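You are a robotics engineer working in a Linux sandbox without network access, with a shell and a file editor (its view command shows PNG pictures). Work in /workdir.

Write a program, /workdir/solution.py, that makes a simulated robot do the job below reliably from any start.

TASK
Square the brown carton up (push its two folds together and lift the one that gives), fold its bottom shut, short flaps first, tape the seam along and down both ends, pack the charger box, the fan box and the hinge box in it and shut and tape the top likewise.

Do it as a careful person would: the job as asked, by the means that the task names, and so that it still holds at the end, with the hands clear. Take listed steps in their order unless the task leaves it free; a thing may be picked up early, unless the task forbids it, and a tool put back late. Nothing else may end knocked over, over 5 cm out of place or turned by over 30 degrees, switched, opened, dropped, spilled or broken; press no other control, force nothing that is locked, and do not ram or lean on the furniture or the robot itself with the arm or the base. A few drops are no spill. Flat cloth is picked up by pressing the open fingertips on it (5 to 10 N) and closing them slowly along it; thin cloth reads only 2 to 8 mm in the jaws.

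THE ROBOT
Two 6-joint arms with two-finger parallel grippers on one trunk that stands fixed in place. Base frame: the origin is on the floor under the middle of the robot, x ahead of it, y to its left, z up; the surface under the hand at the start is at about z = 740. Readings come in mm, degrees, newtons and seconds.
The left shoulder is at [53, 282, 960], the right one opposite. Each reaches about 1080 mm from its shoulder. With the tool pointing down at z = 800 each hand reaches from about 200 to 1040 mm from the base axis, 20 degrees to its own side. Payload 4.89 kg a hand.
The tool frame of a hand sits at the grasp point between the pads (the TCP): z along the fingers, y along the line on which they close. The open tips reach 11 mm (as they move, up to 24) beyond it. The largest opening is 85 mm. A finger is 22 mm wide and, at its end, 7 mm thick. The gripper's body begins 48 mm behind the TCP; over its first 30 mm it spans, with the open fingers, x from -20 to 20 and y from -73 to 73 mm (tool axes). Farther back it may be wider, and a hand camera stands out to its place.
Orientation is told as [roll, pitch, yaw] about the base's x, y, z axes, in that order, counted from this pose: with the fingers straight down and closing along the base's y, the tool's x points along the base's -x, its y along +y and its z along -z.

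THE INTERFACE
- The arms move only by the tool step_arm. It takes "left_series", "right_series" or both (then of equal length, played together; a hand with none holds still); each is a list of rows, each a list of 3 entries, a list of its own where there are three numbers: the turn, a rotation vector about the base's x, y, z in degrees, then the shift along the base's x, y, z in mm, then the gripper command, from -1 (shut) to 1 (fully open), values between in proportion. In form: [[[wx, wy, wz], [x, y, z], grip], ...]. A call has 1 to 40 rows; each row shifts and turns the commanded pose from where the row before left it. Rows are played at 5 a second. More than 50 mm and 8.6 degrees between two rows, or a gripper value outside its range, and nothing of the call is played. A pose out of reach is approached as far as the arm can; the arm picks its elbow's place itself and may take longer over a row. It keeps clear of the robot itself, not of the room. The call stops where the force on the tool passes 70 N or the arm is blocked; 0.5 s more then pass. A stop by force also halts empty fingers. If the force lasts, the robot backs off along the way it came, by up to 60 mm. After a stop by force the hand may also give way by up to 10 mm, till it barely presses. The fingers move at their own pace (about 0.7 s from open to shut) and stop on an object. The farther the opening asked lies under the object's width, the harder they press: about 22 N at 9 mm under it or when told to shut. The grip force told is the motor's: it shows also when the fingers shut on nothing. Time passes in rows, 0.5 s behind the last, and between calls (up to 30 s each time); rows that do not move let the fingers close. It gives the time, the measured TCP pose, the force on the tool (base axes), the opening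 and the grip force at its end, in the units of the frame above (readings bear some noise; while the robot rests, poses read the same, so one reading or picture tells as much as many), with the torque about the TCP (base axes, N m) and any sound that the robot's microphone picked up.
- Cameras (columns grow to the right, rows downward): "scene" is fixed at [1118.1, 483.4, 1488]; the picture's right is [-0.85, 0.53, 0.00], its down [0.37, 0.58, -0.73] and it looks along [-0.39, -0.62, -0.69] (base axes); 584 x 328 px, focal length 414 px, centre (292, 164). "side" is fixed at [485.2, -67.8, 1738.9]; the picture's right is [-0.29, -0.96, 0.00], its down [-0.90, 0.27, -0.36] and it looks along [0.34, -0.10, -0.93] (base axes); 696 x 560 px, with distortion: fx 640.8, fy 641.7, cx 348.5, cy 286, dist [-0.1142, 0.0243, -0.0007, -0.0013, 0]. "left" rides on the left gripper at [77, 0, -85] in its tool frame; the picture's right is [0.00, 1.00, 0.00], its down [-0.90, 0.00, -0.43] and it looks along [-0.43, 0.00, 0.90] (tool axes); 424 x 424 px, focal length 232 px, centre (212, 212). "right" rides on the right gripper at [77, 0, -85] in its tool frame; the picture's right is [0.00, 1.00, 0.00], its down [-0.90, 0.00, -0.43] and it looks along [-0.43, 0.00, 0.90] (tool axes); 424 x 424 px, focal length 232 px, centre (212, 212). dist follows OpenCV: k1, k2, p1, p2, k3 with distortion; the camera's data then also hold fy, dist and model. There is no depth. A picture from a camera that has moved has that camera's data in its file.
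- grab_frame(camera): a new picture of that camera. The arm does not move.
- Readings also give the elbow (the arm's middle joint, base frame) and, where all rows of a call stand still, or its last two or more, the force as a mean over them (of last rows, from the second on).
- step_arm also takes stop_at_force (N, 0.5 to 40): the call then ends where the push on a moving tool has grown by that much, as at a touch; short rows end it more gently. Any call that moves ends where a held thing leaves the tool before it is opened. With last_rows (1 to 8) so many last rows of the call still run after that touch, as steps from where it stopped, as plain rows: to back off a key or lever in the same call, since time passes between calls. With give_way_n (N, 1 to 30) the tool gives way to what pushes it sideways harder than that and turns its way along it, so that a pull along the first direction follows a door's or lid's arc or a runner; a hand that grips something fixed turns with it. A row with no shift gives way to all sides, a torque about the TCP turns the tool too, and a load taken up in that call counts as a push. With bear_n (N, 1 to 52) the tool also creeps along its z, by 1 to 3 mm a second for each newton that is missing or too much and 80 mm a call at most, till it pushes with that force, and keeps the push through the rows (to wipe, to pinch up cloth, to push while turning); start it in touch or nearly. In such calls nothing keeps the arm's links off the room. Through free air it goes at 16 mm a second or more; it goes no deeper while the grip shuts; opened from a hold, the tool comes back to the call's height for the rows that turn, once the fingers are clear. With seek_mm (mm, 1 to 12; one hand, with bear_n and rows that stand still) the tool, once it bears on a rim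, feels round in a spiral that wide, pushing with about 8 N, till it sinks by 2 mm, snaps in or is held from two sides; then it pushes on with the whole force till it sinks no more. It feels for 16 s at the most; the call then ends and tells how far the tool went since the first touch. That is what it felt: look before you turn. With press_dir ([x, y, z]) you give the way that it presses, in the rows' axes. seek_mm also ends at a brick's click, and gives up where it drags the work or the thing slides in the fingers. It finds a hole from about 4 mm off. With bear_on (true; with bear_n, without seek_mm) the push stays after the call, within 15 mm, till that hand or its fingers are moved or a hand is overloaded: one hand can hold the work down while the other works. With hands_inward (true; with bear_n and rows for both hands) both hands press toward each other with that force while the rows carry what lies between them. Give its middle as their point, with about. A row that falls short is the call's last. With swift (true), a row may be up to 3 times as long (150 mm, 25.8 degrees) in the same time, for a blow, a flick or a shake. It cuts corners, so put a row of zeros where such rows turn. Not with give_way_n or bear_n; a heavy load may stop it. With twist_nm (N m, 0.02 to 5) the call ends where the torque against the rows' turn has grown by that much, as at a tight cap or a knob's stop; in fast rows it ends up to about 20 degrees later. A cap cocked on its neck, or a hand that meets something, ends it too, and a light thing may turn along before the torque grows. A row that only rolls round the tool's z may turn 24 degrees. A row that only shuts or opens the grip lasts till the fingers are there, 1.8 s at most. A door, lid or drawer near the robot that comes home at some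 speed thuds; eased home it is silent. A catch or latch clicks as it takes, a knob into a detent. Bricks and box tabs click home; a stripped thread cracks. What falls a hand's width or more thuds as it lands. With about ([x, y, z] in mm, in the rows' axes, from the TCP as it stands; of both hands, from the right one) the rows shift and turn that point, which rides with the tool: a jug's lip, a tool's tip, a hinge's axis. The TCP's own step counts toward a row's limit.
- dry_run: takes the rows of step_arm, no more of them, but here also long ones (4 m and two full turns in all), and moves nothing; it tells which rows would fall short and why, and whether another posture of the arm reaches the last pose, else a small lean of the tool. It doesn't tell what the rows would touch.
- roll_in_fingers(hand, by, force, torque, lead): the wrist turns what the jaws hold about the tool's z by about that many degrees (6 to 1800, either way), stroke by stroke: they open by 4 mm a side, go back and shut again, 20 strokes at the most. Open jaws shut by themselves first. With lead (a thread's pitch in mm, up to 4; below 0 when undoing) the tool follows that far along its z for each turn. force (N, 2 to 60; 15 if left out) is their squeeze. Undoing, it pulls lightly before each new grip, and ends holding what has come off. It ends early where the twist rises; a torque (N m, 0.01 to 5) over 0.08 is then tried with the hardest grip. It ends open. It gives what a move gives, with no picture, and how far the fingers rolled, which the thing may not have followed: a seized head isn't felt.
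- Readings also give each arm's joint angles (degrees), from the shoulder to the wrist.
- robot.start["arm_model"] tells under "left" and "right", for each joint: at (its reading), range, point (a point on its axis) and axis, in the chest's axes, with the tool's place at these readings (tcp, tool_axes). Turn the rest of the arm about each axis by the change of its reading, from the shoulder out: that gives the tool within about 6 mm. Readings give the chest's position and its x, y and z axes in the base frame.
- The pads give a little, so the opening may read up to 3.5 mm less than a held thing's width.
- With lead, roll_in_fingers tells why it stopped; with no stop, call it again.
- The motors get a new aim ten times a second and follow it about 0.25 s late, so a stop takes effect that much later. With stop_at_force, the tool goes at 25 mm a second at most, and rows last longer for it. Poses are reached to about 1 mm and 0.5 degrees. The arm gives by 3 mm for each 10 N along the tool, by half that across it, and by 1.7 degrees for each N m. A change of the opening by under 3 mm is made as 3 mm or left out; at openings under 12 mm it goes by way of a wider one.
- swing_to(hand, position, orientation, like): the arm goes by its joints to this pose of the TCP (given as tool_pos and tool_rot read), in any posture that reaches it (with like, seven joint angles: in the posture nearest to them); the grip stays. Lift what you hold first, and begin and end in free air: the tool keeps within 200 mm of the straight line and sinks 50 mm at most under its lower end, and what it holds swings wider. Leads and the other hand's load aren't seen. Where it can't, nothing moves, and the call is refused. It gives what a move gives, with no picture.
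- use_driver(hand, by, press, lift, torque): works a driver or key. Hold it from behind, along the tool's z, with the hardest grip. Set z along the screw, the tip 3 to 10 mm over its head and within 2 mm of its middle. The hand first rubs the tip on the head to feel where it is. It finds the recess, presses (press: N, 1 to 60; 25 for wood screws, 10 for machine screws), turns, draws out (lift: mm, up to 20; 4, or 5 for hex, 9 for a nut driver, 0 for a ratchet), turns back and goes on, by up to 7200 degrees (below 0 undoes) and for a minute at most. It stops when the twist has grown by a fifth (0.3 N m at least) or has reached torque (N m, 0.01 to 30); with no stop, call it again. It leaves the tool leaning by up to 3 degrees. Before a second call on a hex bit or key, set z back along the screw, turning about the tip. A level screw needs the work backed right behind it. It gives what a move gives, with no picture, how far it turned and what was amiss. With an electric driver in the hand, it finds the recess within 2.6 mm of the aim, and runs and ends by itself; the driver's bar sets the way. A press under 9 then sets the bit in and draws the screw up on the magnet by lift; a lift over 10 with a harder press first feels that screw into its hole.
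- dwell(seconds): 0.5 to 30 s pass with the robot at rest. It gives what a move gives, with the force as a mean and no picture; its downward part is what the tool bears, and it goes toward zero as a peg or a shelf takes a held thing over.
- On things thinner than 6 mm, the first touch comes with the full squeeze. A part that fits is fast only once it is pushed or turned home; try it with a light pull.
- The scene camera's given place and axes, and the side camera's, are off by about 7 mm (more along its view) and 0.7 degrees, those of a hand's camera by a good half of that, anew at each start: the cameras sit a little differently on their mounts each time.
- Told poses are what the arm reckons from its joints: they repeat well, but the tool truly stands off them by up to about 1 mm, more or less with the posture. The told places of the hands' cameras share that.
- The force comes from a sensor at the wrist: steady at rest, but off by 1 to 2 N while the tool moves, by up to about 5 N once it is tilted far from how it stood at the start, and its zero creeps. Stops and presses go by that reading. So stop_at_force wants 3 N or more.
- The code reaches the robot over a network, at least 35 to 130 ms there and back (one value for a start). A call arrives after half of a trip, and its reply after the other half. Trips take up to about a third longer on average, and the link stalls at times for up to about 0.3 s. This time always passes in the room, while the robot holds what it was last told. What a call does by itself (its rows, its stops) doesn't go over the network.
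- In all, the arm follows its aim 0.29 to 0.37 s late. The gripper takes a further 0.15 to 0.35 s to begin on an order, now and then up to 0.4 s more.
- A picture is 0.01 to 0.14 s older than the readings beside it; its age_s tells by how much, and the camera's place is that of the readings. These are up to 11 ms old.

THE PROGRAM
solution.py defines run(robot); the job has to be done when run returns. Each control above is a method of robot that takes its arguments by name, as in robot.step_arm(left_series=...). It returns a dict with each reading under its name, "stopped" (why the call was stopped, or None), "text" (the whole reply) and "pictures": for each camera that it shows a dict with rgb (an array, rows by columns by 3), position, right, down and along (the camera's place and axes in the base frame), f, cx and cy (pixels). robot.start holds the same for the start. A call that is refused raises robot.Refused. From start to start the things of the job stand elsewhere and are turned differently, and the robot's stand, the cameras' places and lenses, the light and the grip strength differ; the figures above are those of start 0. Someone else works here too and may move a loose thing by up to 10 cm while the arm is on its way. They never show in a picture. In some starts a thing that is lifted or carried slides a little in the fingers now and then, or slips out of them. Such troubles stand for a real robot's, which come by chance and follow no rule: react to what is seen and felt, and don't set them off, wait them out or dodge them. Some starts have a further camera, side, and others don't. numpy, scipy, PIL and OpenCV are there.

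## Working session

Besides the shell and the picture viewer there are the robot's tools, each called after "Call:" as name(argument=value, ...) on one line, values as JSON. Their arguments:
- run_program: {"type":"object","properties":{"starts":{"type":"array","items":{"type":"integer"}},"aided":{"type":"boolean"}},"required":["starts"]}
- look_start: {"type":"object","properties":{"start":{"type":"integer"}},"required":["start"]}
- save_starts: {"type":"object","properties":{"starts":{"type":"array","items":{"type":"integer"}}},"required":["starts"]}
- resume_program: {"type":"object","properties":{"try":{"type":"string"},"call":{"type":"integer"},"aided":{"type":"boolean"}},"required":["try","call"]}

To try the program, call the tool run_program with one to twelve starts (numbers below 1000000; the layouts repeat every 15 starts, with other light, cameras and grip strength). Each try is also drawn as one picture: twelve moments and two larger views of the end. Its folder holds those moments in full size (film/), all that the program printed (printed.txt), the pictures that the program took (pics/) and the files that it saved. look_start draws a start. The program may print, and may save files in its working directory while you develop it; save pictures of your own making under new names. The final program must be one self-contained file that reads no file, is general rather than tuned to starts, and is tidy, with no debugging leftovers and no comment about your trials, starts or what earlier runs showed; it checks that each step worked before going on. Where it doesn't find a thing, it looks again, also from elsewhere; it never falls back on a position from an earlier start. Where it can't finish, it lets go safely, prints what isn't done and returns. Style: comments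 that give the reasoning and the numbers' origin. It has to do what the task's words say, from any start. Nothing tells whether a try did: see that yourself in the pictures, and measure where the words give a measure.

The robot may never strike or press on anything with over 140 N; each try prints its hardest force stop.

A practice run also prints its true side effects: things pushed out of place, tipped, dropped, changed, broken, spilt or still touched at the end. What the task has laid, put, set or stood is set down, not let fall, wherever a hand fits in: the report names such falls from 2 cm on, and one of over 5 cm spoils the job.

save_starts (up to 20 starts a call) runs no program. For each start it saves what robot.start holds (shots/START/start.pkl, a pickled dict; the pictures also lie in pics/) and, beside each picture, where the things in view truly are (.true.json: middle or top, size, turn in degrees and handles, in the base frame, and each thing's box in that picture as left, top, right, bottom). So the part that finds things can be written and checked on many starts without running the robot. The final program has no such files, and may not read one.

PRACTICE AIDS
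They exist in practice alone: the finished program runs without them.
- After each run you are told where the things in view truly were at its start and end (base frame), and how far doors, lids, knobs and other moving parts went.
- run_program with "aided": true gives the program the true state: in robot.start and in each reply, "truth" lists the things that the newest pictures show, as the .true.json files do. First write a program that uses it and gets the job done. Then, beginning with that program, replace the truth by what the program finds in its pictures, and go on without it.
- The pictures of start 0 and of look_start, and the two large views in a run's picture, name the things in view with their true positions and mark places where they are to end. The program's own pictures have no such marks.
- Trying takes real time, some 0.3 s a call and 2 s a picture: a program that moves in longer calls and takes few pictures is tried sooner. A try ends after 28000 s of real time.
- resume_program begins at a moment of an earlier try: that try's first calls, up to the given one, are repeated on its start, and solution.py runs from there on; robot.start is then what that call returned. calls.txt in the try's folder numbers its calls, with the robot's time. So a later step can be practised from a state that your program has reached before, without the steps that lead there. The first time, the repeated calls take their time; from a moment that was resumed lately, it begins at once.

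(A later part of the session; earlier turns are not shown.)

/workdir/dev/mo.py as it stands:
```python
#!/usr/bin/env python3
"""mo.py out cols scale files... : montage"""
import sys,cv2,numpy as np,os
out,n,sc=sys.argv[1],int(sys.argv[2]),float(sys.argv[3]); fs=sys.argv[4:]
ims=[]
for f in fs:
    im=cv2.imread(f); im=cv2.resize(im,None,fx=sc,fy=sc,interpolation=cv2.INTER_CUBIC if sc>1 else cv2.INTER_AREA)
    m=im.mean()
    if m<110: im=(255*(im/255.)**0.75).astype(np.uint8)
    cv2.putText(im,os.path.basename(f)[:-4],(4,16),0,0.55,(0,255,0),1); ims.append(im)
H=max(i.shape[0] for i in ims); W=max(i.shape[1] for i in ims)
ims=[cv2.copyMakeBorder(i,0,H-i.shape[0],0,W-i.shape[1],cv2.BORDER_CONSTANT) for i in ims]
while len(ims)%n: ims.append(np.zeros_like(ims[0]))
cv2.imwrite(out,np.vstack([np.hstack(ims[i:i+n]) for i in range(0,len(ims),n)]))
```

Call:
resume_program(try="024_start0", call=112, aided=true)

```text
start 0: the program ran to its end; ended at 285 s after 38 calls; force stops 0; side effects: carton back bottom is still touched; carton front bottom is still touched; tape gun is still touched; picture: runs/025_start0/film.png
truly, at the start (base frame, mm): brown carton middle [795.0, -165.0, 742.0], turned -90.0 degrees; charger box middle [682.0, 46.0, 758.0], turned 109.0 degrees; brown carton inside top [750.0, -165.0, 818.0], turned -90.0 degrees; fan box middle [1026.0, 4.0, 752.0], turned 82.0 degrees; hinge box middle [956.0, 53.0, 753.0], turned -87.0 degrees; brown carton back bottom flap middle [706.0, -315.0, 751.0], turned to 0.0 degrees (shut 90.0, open 0.0); brown carton back wall middle [795.0, -315.0, 751.0], turned to 178.0 degrees (shut 90.0, open 0.0); brown carton front bottom flap middle [706.0, -165.0, 742.0], turned to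 0.0 degrees (shut 90.0, open 0.0); green plug middle [836.0, 160.0, 746.0], turned 1.0 degrees; brown carton left bottom flap middle [710.0, -130.0, 748.0], turned to 0.0 degrees (shut 90.0, open 0.0); white plug middle [866.0, 184.0, 746.0], turned 1.0 degrees; brown carton back top flap middle [884.0, -315.0, 751.0], turned to 0.0 degrees (shut 90.0, open 0.0); brown carton left wall middle [795.0, -130.0, 748.0], turned to 2.0 degrees (shut 90.0, open 0.0); red plug middle [894.0, 152.0, 747.0], turned 179.0 degrees; yellow plug middle [926.0, 184.0, 746.0], turned 1.0 degrees; brown carton front top flap middle [884.0, -165.0, 742.0], turned to 0.0 degrees (shut 90.0, open 0.0)
truly, at the end (base frame, mm): brown carton middle [654.0, -262.0, 866.0], turned -77.0 degrees; charger box middle [687.0, 38.0, 758.0], turned 111.0 degrees; brown carton inside top [728.0, -245.0, 911.0], turned -77.0 degrees; fan box middle [1026.0, 4.0, 752.0], turned 82.0 degrees; hinge box middle [956.0, 53.0, 753.0], turned -87.0 degrees; brown carton left bottom flap middle [712.0, -170.0, 913.0], turned to 89.6 degrees (shut 90.0, open 0.0); brown carton back bottom flap middle [765.0, -231.0, 919.0], turned to 87.5 degrees (shut 90.0, open 0.0); brown carton front bottom flap middle [691.0, -254.0, 918.0], turned to 89.2 degrees (shut 90.0, open 0.0); brown carton left wall middle [703.0, -134.0, 866.0], turned to 91.9 degrees (shut 90.0, open 0.0); red tape gun middle [763.0, -365.0, 1065.0], turned -94.0 degrees; brown carton back wall middle [802.0, -223.0, 866.0], turned to 88.1 degrees (shut 90.0, open 0.0); brown carton right bottom flap middle [743.0, -315.0, 913.0], turned to 89.7 degrees (shut 90.0, open 0.0); brown carton left top flap middle [703.0, -134.0, 782.0],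 turned to 0.2 degrees (shut 90.0, open 0.0); brown carton back top flap middle [801.0, -223.0, 778.0], turned to 1.6 degrees (shut 90.0, open 0.0); brown carton front top flap middle [654.0, -262.0, 778.0], turned to 0.2 degrees (shut 90.0, open 0.0); brown carton right wall middle [753.0, -351.0, 866.0], turned to 91.9 degrees (shut 90.0, open 0.0)
truly, parts that move: brown carton back bottom flap turns from 90 (shut) to 0 (open) degrees: 0 at the start, 0 to 90 on the way, 87.5 at the end; brown carton back wall turns from 90 (shut) to 0 (open) degrees: 178 at the start, 88.1 to 178 on the way, 88.1 at the end; brown carton front bottom flap turns from 90 (shut) to 0 (open) degrees: 0 at the start, 0 to 90.3 on the way, 89.2 at the end; brown carton left bottom flap turns from 90 (shut) to 0 (open) degrees: 0 at the start, 0 to 90 on the way, 89.6 at the end; brown carton back top flap turns from 90 (shut) to 0 (open) degrees: 0 at the start, 0 to 1.6 on the way, 1.6 at the end; brown carton left wall turns from 90 (shut) to 0 (open) degrees: 2 at the start, 2 to 91.9 on the way, 91.9 at the end; brown carton front top flap turns from 90 (shut) to 0 (open) degrees: 0 at the start, 0 to 0.6 on the way, 0.2 at the end; brown carton right bottom flap turns from 90 (shut) to 0 (open) degrees: 89.4 at the start, 89.4 to 90 on the way, 89.7 at the end
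42.2 -17.   45.7] yaw5.0 tilt12 z[849.0, 968.0] | p [751.9, -594.2, 922.3] F [-0.4, -1.2, -3.3] M [0.08, 0.32, 0.13] gap 22.0 21.6 
  <ready> t=260.5 hd(tool)[-22.8  -1.  -21.8] c(tool)[ 40.5 -18.1  46.1] yaw100.0 tilt92 z[814.0, 1147.0] | p [795.2, -476.9, 1044.7] F [-2.3, -0.5, -3.6] M [0.07, -0.22, -0.07] gap 22.0 21.7 
   mean air [-2.3, -0.4, -3.8] [0.05, -0.22, -0.09] L [0.5, -3.6, 12.3]
  <touch> t=266.3 hd(tool)[-22.8  -0.1 -21.5] c(tool)[ 40.8 -18.   46.3] yaw100.0 tilt92 z[815.0, 1147.0] | p [789.6, -453.8, 1045.2] F [-2.9, -1.2, -2.9] M [-0.28, -0.29, -0.18] gap 22.0 21.8 stopped in row 12 (right hand): the force on the tool changed by as much as was asked; the commanded pose now lies on the row's line, as far along as the tool got
e 114.83685172508491
   mean press [-0.8, -6.6, -2.3] [-1.08, -0.6, -0.25] L [-1.8, 0.3, 10.9]
  <press> t=269.7 c[657.0, -265.0, 866.0] yaw-75.0 tilt90 kbf=87 ktf=1 kw=89 fbf=88 ftf=1 lbf=90 ltf=0 lw=91 rbf=90 rw=91  | FL [-1.8, 0.3, 10.9] FR [-0.8, -6.6, -2.3] 
  <press> t=269.7 hd(tool)[-22.7   0.1 -22.3] c(tool)[ 41.1 -18.6  45.2] yaw100.0 tilt92 z[814.0, 1146.0] | p [787.3, -453.4, 1043.8] F [-0.8, -6.6, -2.3] M [-1.08, -0.6, -0.25] gap 22.4 21.9 
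   mean up [-1.3, -6.3, -4.2] [-0.95, -0.54, -0.18] L [-2.3, 1.3, 10.6]
  <up> t=274.1 c[658.0, -265.0, 867.0] yaw-75.0 tilt90 kbf=87 ktf=1 kw=89 fbf=89 ftf=0 lbf=90 ltf=0 lw=91 rbf=90 rw=91  | FL [-2.3, 1.3, 10.6] FR [-1.3, -6.3, -4.2] 
  <up> t=274.1 hd(tool)[-22.6   0.6 -21.6] c(tool)[ 40.8 -19.3  45.8] yaw101.0 tilt92 z[863.0, 1195.0] | p [787.9, -453.1, 1093.2] F [-1.3, -6.3, -4.2] M [-0.95, -0.54, -0.18] gap 22.8 21.8 
   mean corner [-0.4, -4.6, -1.8] [-0.87, -0.47, -0.22] L [-1.4, 0.6, 10.1]
  <corner> t=279.2 c[658.0, -265.0, 866.0] yaw-75.0 tilt90 kbf=87 ktf=1 kw=89 fbf=89 ftf=0 lbf=90 ltf=0 lw=91 rbf=90 rw=91  | FL [-1.4, 0.6, 10.1] FR [-0.4, -4.6, -1.8] 
  <corner> t=279.2 hd(tool)[-22.9   0.3 -21.9] c(tool)[ 40.8 -19.7  46. ] yaw93.0 tilt92 z[887.0, 1210.0] | p [778.4, -422.6, 1111.7] F [-0.4, -4.6, -1.8] M [-0.87, -0.47, -0.22] gap 22.8 21.4 
   mean top [1.4, -7.0, -2.1] [-1.2, -0.49, 0.2] L [-3.5, 3.4, 9.4]
  <top> t=285.0 c[654.0, -262.0, 866.0] yaw-77.0 tilt90 kbf=88 ktf=2 kw=88 fbf=89 ftf=0 lbf=90 ltf=0 lw=92 rbf=90 rw=92  | FL [-3.5, 3.4, 9.4] FR [1.4, -7.0, -2.1] 
  <top> t=285.0 hd(tool)[-22.4   7.4 -16.3] c(tool)[ 41.4 -36.4  39.1] yaw-94.0 tilt79 z[897.0, 1232.0] | p [754.2, -328.0, 1120.8] F [1.4, -7.0, -2.1] M [-1.2, -0.49, 0.2] gap 35.2 20.5
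```

```bash
cd /workdir; tail -45 runs/025_start0/calls.txt | tr '\n' ';'; cd runs/025_start0; python3 ../../dev/mo.py ../../tmp/a.png 3 0.9 g0_right.png g1_right.png g2_right.png g4_right.png g4_side.png g4_scene.png
```

```text
106 232.8 s grab_frame;107 232.9 s grab_frame;108 233.8 s step_arm;109 233.8 s grab_frame;110 238.1 s step_arm;111 238.2 s grab_frame;112 238.2 s grab_frame;113 239.1 s step_arm;114 239.2 s grab_frame;115 239.2 s grab_frame;116 245.3 s step_arm;117 246.4 s step_arm;118 247.9 s step_arm;119 250.1 s step_arm;120 252.8 s step_arm;121 252.8 s grab_frame;122 252.9 s grab_frame;123 253.0 s grab_frame;124 259.3 s step_arm;125 260.5 s step_arm;126 260.6 s grab_frame;127 260.6 s grab_frame;128 260.8 s grab_frame;129 262.3 s dwell;130 263.2 s step_arm;131 266.3 s step_arm;132 266.4 s grab_frame;133 267.3 s step_arm;134 268.1 s step_arm;135 269.7 s dwell;136 269.7 s grab_frame;137 269.8 s grab_frame;138 272.5 s step_arm;139 274.1 s dwell;140 274.1 s grab_frame;141 274.2 s grab_frame;142 277.6 s step_arm;143 279.2 s dwell;144 279.3 s grab_frame;145 279.3 s grab_frame;146 283.4 s step_arm;147 285.0 s dwell;148 285.0 s grab_frame;149 285.1 s grab_frame;150 285.2 s grab_frame;
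```

View /workdir/tmp/a.png

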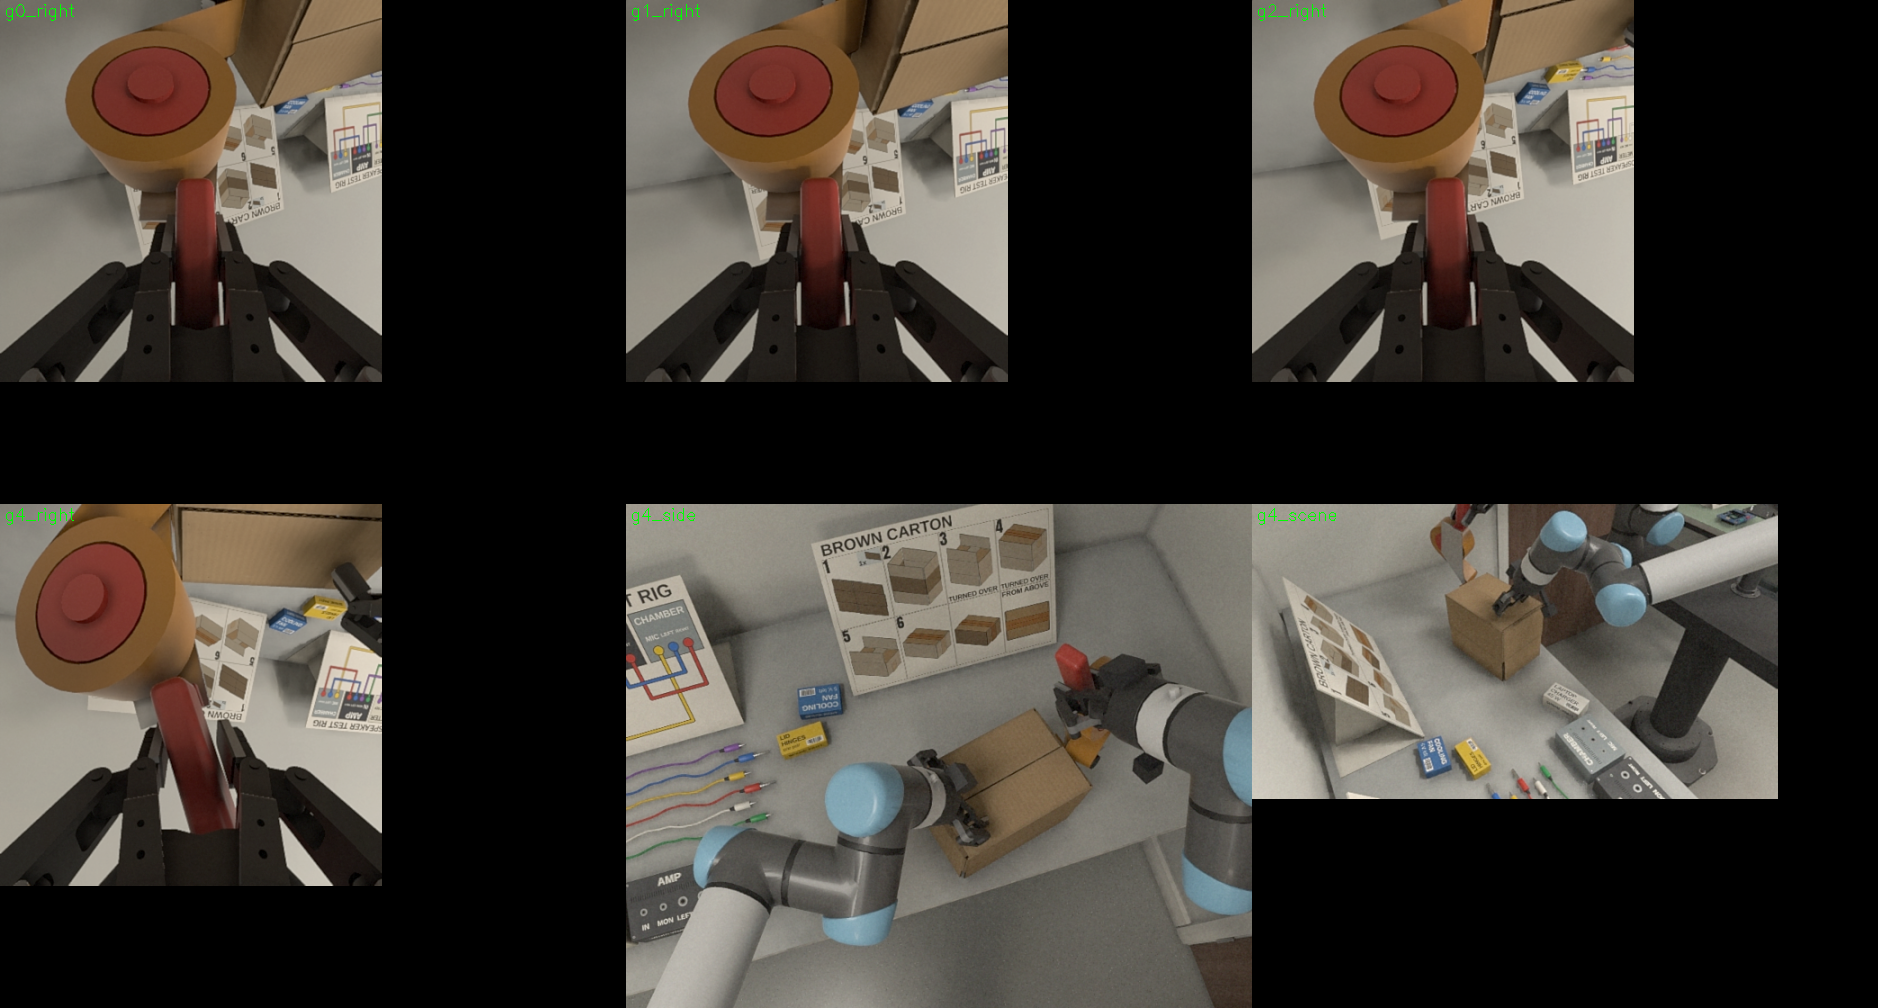

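```bash
cd /workdir && ls dev runs && cat dev/base.py dev/gunlib.py
```

```text
dev:
base.py
e1.py
e10.py
e2.py
e3.py
e4.py
e5.py
e6.py
e7.py
e8.py
e9.py
gunlib.py
job.py
kin.py
kin_num.py
lay.py
m.py
mk.sh
mo.py
off.py
p1.py

runs:
002_start2
003_start0
004_start0
005_start0
006_start0
007_start0
008_start0
009_start0
010_start0
011_start0
012_start0
013_start0
014_start0
015_start0
016_start0
017_start0
018_start0
019_start0
020_start0
021_start0
022_start0
023_start0
024_start0
025_start0
import numpy as np, cv2, json, time, os
from scipy.spatial.transform import Rotation as Rot
np.set_printoptions(precision=1, suppress=True, linewidth=200)
R0 = np.diag([-1.0, 1.0, -1.0])
def V(*a): return np.array(a, float)
def unit(v):
    v=np.asarray(v,float); return v/np.linalg.norm(v)
def rot(axis, deg): return Rot.from_rotvec(unit(axis)*np.radians(deg)).as_matrix()
def rpy(r,p,y): return Rot.from_euler('xyz',[r,p,y],degrees=True).as_matrix()@R0
def to_rpy(R): return Rot.from_matrix(R@R0.T).as_euler('xyz',degrees=True)
def frame(z,y):
    z=unit(z); y=np.asarray(y,float); y=unit(y-z*(y@z)); return np.column_stack([np.cross(y,z),y,z])
def frame_zx(z,x):
    z=unit(z); x=np.asarray(x,float); x=unit(x-z*(x@z)); return np.column_stack([x,np.cross(z,x),z])
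def rv(Ra,Rb): return np.degrees(Rot.from_matrix(Rb@Ra.T).as_rotvec())
class Bot:
    def __init__(s, robot):
        s.r=robot; s.last=robot.start; s.truth={}; s.n=0
        s.grip={}
        for h in('left','right'):
            s.grip[h]=1.0 if s.last[h+'_finger_gap']>80 else -1.0
        s.take(robot.start); s.cmd={}; s.sync()
    def sync(s,hs=('left','right')):
        for h in hs: s.cmd[h]=(s.p(h),s.R(h))
    def c(s,h): return s.cmd[h][0].copy()
    def cR(s,h): return s.cmd[h][1].copy()
    def take(s,o):
        if 'left_tool_pos' in o: s.last=o
        for t in o.get('truth',[]) or []: s.truth[t['name']]=t
        return o
    def p(s,h): return np.array(s.last[h+'_tool_pos'],float)
    def R(s,h): return rpy(*s.last[h+'_tool_rot'])
    def f(s,h): return np.array(s.last[h+'_ft_force'],float)
    def gap(s,h): return s.last[h+'_finger_gap']
    def say(s,tag=''):
        o=s.last
        print(f"[{tag}] t={o['t']} stop={o.get('stopped')}", *[f"| {h[0]} {o[h+'_tool_pos']} {o[h+'_tool_rot']} F{o[h+'_ft_force']} g{o[h+'_finger_gap']}" for h in('left','right')])
    def path(s, paths, step=40, turn=8, hold=0, **kw):
        """paths: {hand:[(p,R,grip),...]} equal numbers of waypoints"""
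        hs=list(paths); n=len(paths[hs[0]])
        cur={h:s.cmd[h] for h in hs}; rows={h:[] for h in hs}
        for i in range(n):
            k=1; seg={}
            for h in hs:
                w=paths[h][i]; p=cur[h][0] if w[0] is None else np.asarray(w[0],float); R=cur[h][1] if len(w)<2 or w[1] is None else w[1]
                if len(w)>2 and w[2] is not None: s.grip[h]=float(w[2])
                d=p-cur[h][0]; a=rv(cur[h][1],R); seg[h]=(a,d); cur[h]=(p,R)
                k=max(k,int(np.ceil(np.linalg.norm(d)/step-1e-6)),int(np.ceil(np.linalg.norm(a)/turn-1e-6)))
            for h in hs: rows[h]+=[[(seg[h][0]/k).tolist(),(seg[h][1]/k).tolist(),s.grip[h]]]*k
        for h in hs: rows[h]+=[[[0,0,0],[0,0,0],s.grip[h]]]*hold
        N=len(rows[hs[0]])
        for i in range(0,N,40):
            o=s.take(s.r.step_arm(**{h+'_series':rows[h][i:i+40] for h in hs},**kw))
            if o['stopped']: break
        s.cmd.update(cur)
        if o['stopped']: s.sync()
        elif 'bear_n' in kw or 'give_way_n' in kw: s.sync(hs)
        else:
            for h in hs:
                if np.linalg.norm(s.p(h)-s.c(h))>15 or np.linalg.norm(rv(s.R(h),s.cR(h)))>8:
                    print('  !! short',h,s.c(h)-s.p(h),rv(s.R(h),s.cR(h)),[l for l in o['text'].split('\n') if 'row' in l]); s.sync([h])
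        return o
    def go(s,h,p=None,R=None,g=None,**kw): return s.path({h:[(p,R,g)]},**kw)
    def snap(s,cam,name=None):
        o=s.r.grab_frame(camera=cam); s.take(o); pic=o['pictures'][cam]
        if name:
            cv2.imwrite(name+'.png',pic['rgb'][:,:,::-1])
            json.dump({k:(v.tolist() if hasattr(v,'tolist') else v) for k,v in pic.items() if k!='rgb'},open(name+'.json','w'))
        return pic
def G(mm): return float(np.clip(mm/42.5-1,-1,1))
CAM=V(77,0,-85); CAM_ALONG=V(-0.43,0,0.9027)
def look_pose(target,along,dist,up_hint):
    """tool pose with the camera looking along `along` at target; tool x roughly up_hint"""
    C=frame_zx(along,up_hint); T=frame_zx(CAM_ALONG,V(1,0,0)); R=C@T.T
    return np.asarray(target,float)-unit(along)*dist-R@CAM, R
def carton(b,tag='',cams=('side',),name=None):
    b.truth={}
    for c in cams: b.snap(c,None if name is None else name+'_'+c)
    s=''
    T=b.truth.get('brown carton')
    if T: s+=f"c{T['centre']} yaw{T['yaw']} tilt{T['tilt']} "
    for n,t in sorted(b.truth.items()):
        if n.startswith('brown carton ') and 'now' in t: s+=''.join(w[0] if w not in('back',) else 'k' for w in n.split()[2:])+f"={t['now']:.0f} "
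    print(f"  <{tag}> t={b.last['t']}",s,'| FL',b.last['left_ft_force'],'FR',b.last['right_ft_force'],b.last.get('stopped') or '')
def gun(b,tag='',cams=('right',),name=None):
    b.truth.pop('red tape gun',None)
    for c in cams: b.snap(c,None if name is None else name+'_'+c)
    T=b.truth.get('red tape gun'); s=''
    if T:
        R=b.R('right'); p=b.p('right'); hd=V(*T['handles'][0]); c=V(*T['centre'])
        s=f"hd(tool){R.T@(hd-p)} c(tool){R.T@(c-p)} yaw{T['yaw']} tilt{T['tilt']} z{T['foot_top_z']}"
    o=b.last
    print(f"  <{tag}> t={o['t']}",s,'| p',o['right_tool_pos'],'F',o['right_ft_force'],'M',o['right_torque'],'gap',o['right_finger_gap'],o['right_grasp_force'],o.get('stopped') or '', *[l for l in o['text'].split('\n') if 'sound' in l or 'hear' in l])

Z=V(0,0,1)
def tiplen(g): return float(np.interp(g,[0,20,40,60,75,85],[23.8,23.6,22.3,19,15,11]))
def at(pt,R,loc): return np.asarray(pt,float)-R@np.asarray(loc,float)
def cs(a): return np.cos(np.radians(a)),np.sin(np.radians(a))
def both(b,pl,RL,gl,pr,RR,gr):
    n=max(len(jpath(b,'left',pl,RL)),len(jpath(b,'right',pr,RR)))
    return b.path({'left':jpath(b,'left',pl,RL,gl,n=n),'right':jpath(b,'right',pr,RR,gr,n=n)},step=48,turn=8.4)
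Z=V(0,0,1)
def gunpose(roller,m,phi):
    """gun frame (origin handle centre; columns u,w,z) for roller centre, travel direction m, handle elevation phi"""
    a=np.radians(phi); u=-(np.cos(a)*m+np.sin(a)*Z); w=-np.sin(a)*m+np.cos(a)*Z
    Gm=np.column_stack([u,w,np.cross(u,w)]); return roller-Gm@V(236,-35,0),Gm
def inhand(b):
    T=b.truth['red tape gun']; R=b.R('right'); p=b.p('right'); hd=R.T@(V(*T['handles'][0])-p); c=R.T@(V(*T['centre'])-p)
    u=c-hd; u[1]=0; u=unit(u); w=V(0,-1,0); return V(hd[0],0,hd[2]),np.column_stack([u,w,np.cross(u,w)])
def tool(H,roller,m,phi):
    o,Gm=gunpose(roller,m,phi); R=Gm@H[1].T; return o-R@H[0],R
def mean(b,tag,s=1.0):
    o=b.take(b.r.dwell(seconds=s)); print('   mean',tag,o['right_ft_force'],o['right_torque'],'L',o['left_ft_force'])
```

```bash
cd /workdir && cat dev/kin.py dev/job.py dev/m.py dev/mk.sh dev/mo.py dev/off.py
```

```text
MIR=np.diag([1.0,-1.0,1.0])
QLO=V(-170,-95,2,-66,-170,-175); QHI=V(170,112,164,273,170,175)
def fk(h,q,links=False):
    q1,q2,q3,q4,q5,q6=np.radians(q); Z=V(0,0,1)
    e=V(np.cos(q1),np.sin(q1),0); n=np.cross(Z,e); d=lambda a: e*np.sin(a)+Z*np.cos(a)
    S=V(60,-420,960); E=S+425*d(q2); W1=E+392*d(q2+q3); a5=d(q2+q3-q4+np.pi/2)
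    W2=W1+134*n; W=W2+100*a5; m=np.cross(n,a5)
    z=m*np.sin(q5)+n*np.cos(q5); y0=np.cross(a5,z); x0=-a5
    x=x0*np.cos(q6)+y0*np.sin(q6); y=np.cross(z,x); R=np.column_stack([x,y,z]); p=W+242*z
    L=[S+138*n,E+138*n,E,W1,W2,W,p]
    if h=='left': p=MIR@p; R=MIR@R@MIR; L=[MIR@l for l in L]
    return (p,R,L) if links else (p,R)
def ik(h,p,R,flip=1):
    if h=='left': p=MIR@p; R=MIR@R@MIR
    Z=V(0,0,1); z=R[:,2]; W=p-242*z-V(60,-420,960); r=np.hypot(W[0],W[1])
    if r<135: return None
    q1=np.arctan2(W[1],W[0])-np.arcsin(134/r); e=V(np.cos(q1),np.sin(q1),0); n=np.cross(Z,e)
    a5=flip*unit(np.cross(z,n)); q5=np.arctan2(z@np.cross(n,a5),z@n)
    W1=W-100*a5; a,c=W1@e,W1[2]; k=(a*a+c*c-425**2-392**2)/(2*425*392)
    if abs(k)>1: return None
    q3=np.arccos(k); q2=np.arctan2(a,c)-np.arctan2(392*np.sin(q3),425+392*k)
    q4=q2+q3+np.pi/2-np.arctan2(a5@e,a5[2]); q6=np.arctan2(R[:,0]@np.cross(a5,z),-R[:,0]@a5)
    q=np.degrees([q1,q2,q3,q4,q5,q6]); q[3]=(q[3]+76)%360-76
    return q if np.all(q>=QLO) and np.all(q<=QHI) else None
def joints(b,h): return np.delete(np.array(b.last[h+'_joint angles'],float),2)
def jpath(b,h,p,R,g=None,n=None):
    """waypoints: TCP on the straight line, the turn as the joints would make it"""
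    q0=joints(b,h); q1=ik(h,p,R)
    if q1 is None: raise ValueError(f'unreachable {h} {p} {to_rpy(R)}')
    p0=b.c(h); n=n or int(max(1,np.ceil(np.abs(q1-q0).max()/6.5),np.ceil(np.linalg.norm(p-p0)/42)))
    return [(p0+(p-p0)*k/n,fk(h,q0+(q1-q0)*k/n)[1],g) for k in range(1,n+1)]
def jgo(b,h,p,R,g=None,**kw): return b.path({h:jpath(b,h,p,R,g)},step=48,turn=8.4,**kw)
def axes(gam):
    c,sn=cs(gam); s=V(c,-sn,0); return s,np.cross(Z,s)
def open_up(b,O,s,Ogoal):
    a=np.cross(Z,s)
    RL=frame_zx(a*0.3-Z,-s); RR=frame_zx(a*0.3-Z,s); L=V(-11,0,23.8)
    pl=at(O-8*s,RL,L); pr=at(O+385*s,RR,L)
    both(b,pl+Z*60,RL,-1,pr+Z*60,RR,-1)
    b.path({'left':[(pl+Z*10,)],'right':[(pr+Z*10,)]})
    b.go('left',pl-Z*10,step=2,stop_at_force=4); b.go('right',pr-Z*10,step=2,stop_at_force=4); b.go('right',b.c('right')+Z*1.5)
    b.go('right',b.c('right')-s*45,step=3,stop_at_force=8); b.last['stopped']=None
    O=b.p('left')+RL@L; zl=O[2]; z0=(b.p('right')+RR@L)[2]; O[2]=740
    shift=((Ogoal-O)@s)*s
    def right(sv,h,k=0): return (at(O+shift*k+s*sv+Z*(z0-740+h),RR,L),RR)
    def left(t,k):
        R=rot(a,-t)@RL if (rot(a,-t)@RL)[:,2]@s>0 else rot(a,t)@RL
        return (at(O+shift*k+Z*(zl-740+22*np.sin(np.radians(t))),R,L),R)
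    def arc(al,pre,k=1): c,sn=cs(al); return right(220+150*c-pre,150*sn-5,k)
    b.path({'right':[right(345,12)]},step=2)
    W=((15,16,0,0),(25,9,0,0),(40,4,0,0),(55,1,5,.3),(70,0,12,.7),(80,0,18,1))
    b.path({'right':[arc(al,pre,k) for al,pre,t,k in W],'left':[left(t,k) for al,pre,t,k in W]},step=10,turn=4); carton(b,80)
    b.path({'right':[arc(al,0) for al in(65,50,35,25)]+[arc(15,-2)]},step=15); carton(b,15)
    O=O+shift; shift=0*shift
    b.go('left',b.c('left')-s*8+Z*20); b.go('left',b.c('left')-s*10+Z*130); carton(b,'free')
    c,sn=cs(45); R=frame(a*sn-Z*c,-s); p=at(O+s*130-a*112+Z*3.3,R,V(11,0,22.3))
    jgo(b,'left',p-a*70+Z*150,R,G(40)); b.path({'left':[(p-a*40+Z*20,),(p+Z*7,)]})
    b.go('left',p-Z*10,step=2,stop_at_force=6); print('flap touch',b.p('left')-p); b.go('left',b.c('left')-Z*4); carton(b,'in')
    def wall(al):
        c,sn=cs(al); r=np.interp(al,[75,110],[146,130]); return right(220+r*c+3.3*sn*(al>75),r*sn-3.3*c*(al>75)+1)
    b.path({'right':[arc(al,0) for al in(25,35,45,55,65,75)]+[wall(al) for al in range(80,126,5)]},step=15); carton(b,125)
    b.path({'right':[wall(al) for al in(130,135,140)]},step=2,stop_at_force=4); carton(b,'top')
    b.path({'right':[wall(al) for al in range(125,69,-5)]},step=15); carton(b,'rest')
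    b.path({'right':[wall(al) for al in range(75,126,5)]},step=15)
    b.path({'right':[wall(al) for al in(130,135,140)]},step=2,stop_at_force=4); carton(b,'top'); b.r.dwell(seconds=30)
    b.path({'right':[wall(al) for al in range(125,69,-5)]},step=15); carton(b,'rest'); b.r.dwell(seconds=30); carton(b,'later'); b.go('right',b.c('right')+s*25)
    b.snap('left','mouth')
    b.path({'left':[(b.c('left')+Z*10,),(b.c('left')+Z*40-a*60,)],'right':[(None,),(b.c('right')+Z*40+s*30,)]})
    return O+s*110+Z*78.3
def squeeze_pose(C,gam,pitch,h,half,beta=25):
    s,a=axes(gam); c,sn=cs(pitch); d=-a*sn-Z*c; sg=s if h=='left' else -s
    cb,sb=cs(beta); R=frame_zx(d*cb+sg*sb,-sg)
    return at(C-sg*half,R,V(-11,0,19)),R
def tip(b,C0,gam0,C1,gam1,ext0,ext1):
    """ext0: (depth below, reach away from robot) of the carton from C0 before; ext1 = depth below afterwards"""
    H=('left','right'); g=G(60)
    P=lambda C,gam,pitch,half:{h:squeeze_pose(C,gam,pitch,h,half) for h in H}
    s,a=axes(gam0); w=P(C0-a*120+Z*110,gam0,-50,175)
    both(b,*w['left'],g,*w['right'],g)
    ws=[P(C0-a*40+Z*20,gam0,-65,135),P(C0,gam0,-65,120)]
    b.path({h:[w[h] for w in ws] for h in H}); b.take(b.r.dwell(seconds=0.6)); f0={h:b.f(h) for h in H}
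    half=113.3-3.5
    w=P(C0,gam0,-65,half); b.path({h:[w[h]] for h in H},step=3); b.take(b.r.dwell(seconds=0.6)); print('squeeze',[(b.f(h)-f0[h]) for h in H]); carton(b,'sq',cams=('scene',),name='sq')
    ws=[]
    for t in np.linspace(0,1,16):
        c,sn=cs(90*t); C=C0+(C1-C0)*t; C[2]=740+ext0*c+ext1*sn+8
        ws.append(P(C,gam0+(gam1-gam0)*t,-65+90*t,half))
    b.path({h:[w[h] for w in ws[:8]] for h in H},step=15,turn=4);carton(b,'mid',cams=('scene',),name='mid')
    b.path({h:[w[h] for w in ws[8:]] for h in H},step=15,turn=4);carton(b,'air',cams=('scene',),name='air')
    C=C1.copy(); C[2]=740+ext1
    w=P(C,gam1,25,half); b.path({h:[w[h]] for h in H},step=3); carton(b,'down')
    ws=[P(C,gam1,25,122),P(C+Z*20,gam1,10,145)]; b.path({h:[w[h] for w in ws] for h in H},step=8); carton(b,'let go',cams=('scene','side'),name='stood')
    return C
def tube(b):
    """truth: centre and gam of the standing carton"""
    b.truth={}
    for c in('side','scene'): b.snap(c)
    T=b.truth; gam=-T['brown carton']['yaw']; s,a=axes(gam); c=V(*T['brown carton']['centre'])
    k=T.get('brown carton back wall'); C=(c+V(*k['centre']))/2 if k else c+a*76.6
    return C,gam
def flap_tip(hinge,out,R,th,r,half,ln):
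    """TCP that puts the fingertip on the outer face of a flap bent inward by th"""
    c,sn=cs(th); rad=Z*c-out*sn; n=out*c+Z*sn
    return hinge+rad*r+n*(1.65+abs(R[:,0]@n)*half[0]+abs(R[:,1]@n)*half[1])-R[:,2]*ln
def short_flaps(b,C,gam):
    s,a=axes(gam); H={'left':-s,'right':s}; c,sn=cs(20)
    R={h:frame_zx(-o*sn-Z*c,o) for h,o in H.items()}
    w=lambda h,th,r=52,off=0:(flap_tip(C+H[h]*111.6+Z*47,H[h],R[h],th,r,(11,7),23.8)+H[h]*off,R[h],-1)
    both(b,*w('left',0,70,35),*w('right',0,70,35))
    b.path({h:[w(h,0,56,10)]+[w(h,t) for t in range(0,86,5)] for h in H},step=12); carton(b,85)
    b.path({h:[w(h,t) for t in range(90,151,5)] for h in H},step=4,stop_at_force=4); carton(b,'limit',name='lim')
    T=b.truth; top=max(t['now'] for n,t in T.items() if 'flap' in n and ('left' in n or 'right' in n)); top=int(top)
    b.path({h:[w(h,t) for t in range(top-5,40,-10)] for h in H},step=12); carton(b,'rest')
    b.path({h:[w(h,t) for t in list(range(45,top,10))+[top-1]] for h in H},step=12); carton(b,'again'); b.r.dwell(seconds=30)
    b.path({h:[w(h,t) for t in range(top-5,40,-10)] for h in H},step=12); carton(b,'rest30')
    b.path({h:[(b.c(h)+Z*70+H[h]*30,)] for h in H})
def long_flaps(b,C,gam):
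    s,a=axes(gam); H={'left':-a,'right':a}; S={'left':-s,'right':s}; c,sn=cs(32)
    R={h:frame_zx(-o*sn-Z*c,o) for h,o in S.items()}
    w=lambda h,th,r=56,off=0:(flap_tip(C+S[h]*12+H[h]*76.6+Z*51,H[h],R[h],th,r,(11,7),23.8)+H[h]*off,R[h],-1)
    for h in H: print(h,ik(h,*w(h,0,100,15)[:2]),ik(h,*w(h,90)[:2]))
    b.path({h:[(b.c(h)+Z*(w(h,0,100,15)[0][2]-b.c(h)[2]),),w(h,0,100,15),w(h,0,58,12)] for h in H})
    o=b.path({h:[w(h,t) for t in range(0,41,5)] for h in H},step=6,stop_at_force=9); st=o['stopped']; carton(b,40)
    if st: return
    b.path({h:[w(h,t) for t in range(45,81,5)] for h in H},step=12); carton(b,80)
    b.path({h:[w(h,t) for t in range(85,106,5)] for h in H},step=4,stop_at_force=5); carton(b,'limit',cams=('side','scene'),name='l90')
    b.r.dwell(seconds=5)
    b.path({h:[w(h,t) for t in range(85,30,-10)] for h in H},step=12); carton(b,'rest')
    b.path({h:[(b.c(h)+Z*40+S[h]*80,)] for h in H}); carton(b,'end',cams=('side','scene'),name='end')
def hold_flaps(b,C,gam,sv=-70,lean=30):
    s,a=axes(gam); c,sn=cs(lean); R=frame_zx(s*sn-Z*c,-s)
    p=at(C+s*sv+Z*52.7,R,V(11,0,11))
    jgo(b,'left',p+Z*75,R,1); b.go('left',p+Z*8,step=10); carton(b,'near',name='h0')
    b.go('left',p-Z*15,step=2,stop_at_force=7); print('top',b.p('left')-p); b.go('left',b.c('left')-Z*3); carton(b,'held',cams=('side','scene'),name='h1')
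def take_gun(b):
    jgo(b,'right',V(720,-560,980),rpy(0,0,0),1); b.snap("right"); b.snap("side")
    T=b.truth.get('red tape gun',dict(yaw=5,handles=[[717,-598,769]])); u=rot(Z,T['yaw'])@V(1,0,0); hd=V(*T['handles'][0])
    R=frame_zx(u*np.sin(np.radians(35))-Z*np.cos(np.radians(35)),Z); p=hd+u*35+Z*3
    jgo(b,'right',p-R[:,2]*70+Z*50,R,G(50)); b.go('right',p-R[:,2]*70); b.go('right',p,R,step=20)
    b.go('right',g=-1,hold=4); b.go('right',p+Z*150,step=15); gun(b,'lift')
HG=(V(-23.4,0,-23.6),np.column_stack([V(.7071,0,.7071),V(0,-1,0),V(.7071,0,-.7071)]))
def run(robot):
    b=Bot(robot); b.grip['left']=1
    take_gun(b); H=HG
    C,gam=tube(b); s,a=axes(gam); m=-s; top=919.7; C[2]=top
    P=lambda e,dz,phi:tool(H,C+s*e+Z*dz,m,phi)
    jgo(b,'right',*P(200,0,110)); b.go('right',*P(140,-55,110)); gun(b,'ready',cams=('right','side','scene'),name='g0'); mean(b,'air')
    b.go('right',*P(134,-55,110)); b.go('right',*P(110,-55,110),step=2,stop_at_force=6); gun(b,'touch'); e=(b.p('right')-P(0,-55,110)[0])@s; print('e',e)
    b.go('left',b.c('left')-Z*5); b.go('right',*P(e-3,-55,110)); mean(b,'press'); carton(b,'press'); gun(b,'press',name='g1')
    b.go('right',*P(e-3,-5,110),step=5); mean(b,'up'); carton(b,'up'); gun(b,'up',name='g2')
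    r=e-3-113.3
    b.path({'right':[P(113.3+r*cs(t)[0],r*cs(t)[1],110-t/9) for t in range(0,91,15)]},step=3); mean(b,'corner'); carton(b,'corner'); gun(b,'corner',name='g3')
    b.go('right',*P(50,r,90),step=6); mean(b,'top'); carton(b,'top',cams=('side','scene'),name='g4'); gun(b,'top',name='g4')
#!/bin/bash
cd /workdir; cat dev/base.py "$@" > solution.py; python3 -m py_compile solution.py && echo ok
#!/usr/bin/env python3
"""mo.py out cols scale files... : montage"""
import sys,cv2,numpy as np,os
out,n,sc=sys.argv[1],int(sys.argv[2]),float(sys.argv[3]); fs=sys.argv[4:]
ims=[]
for f in fs:
    im=cv2.imread(f); im=cv2.resize(im,None,fx=sc,fy=sc,interpolation=cv2.INTER_CUBIC if sc>1 else cv2.INTER_AREA)
    m=im.mean()
    if m<110: im=(255*(im/255.)**0.75).astype(np.uint8)
    cv2.putText(im,os.path.basename(f)[:-4],(4,16),0,0.55,(0,255,0),1); ims.append(im)
H=max(i.shape[0] for i in ims); W=max(i.shape[1] for i in ims)
ims=[cv2.copyMakeBorder(i,0,H-i.shape[0],0,W-i.shape[1],cv2.BORDER_CONSTANT) for i in ims]
while len(ims)%n: ims.append(np.zeros_like(ims[0]))
cv2.imwrite(out,np.vstack([np.hstack(ims[i:i+n]) for i in range(0,len(ims),n)]))
import pickle
exec(open('/workdir/dev/base.py').read()); exec(open('/workdir/dev/kin.py').read())
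```

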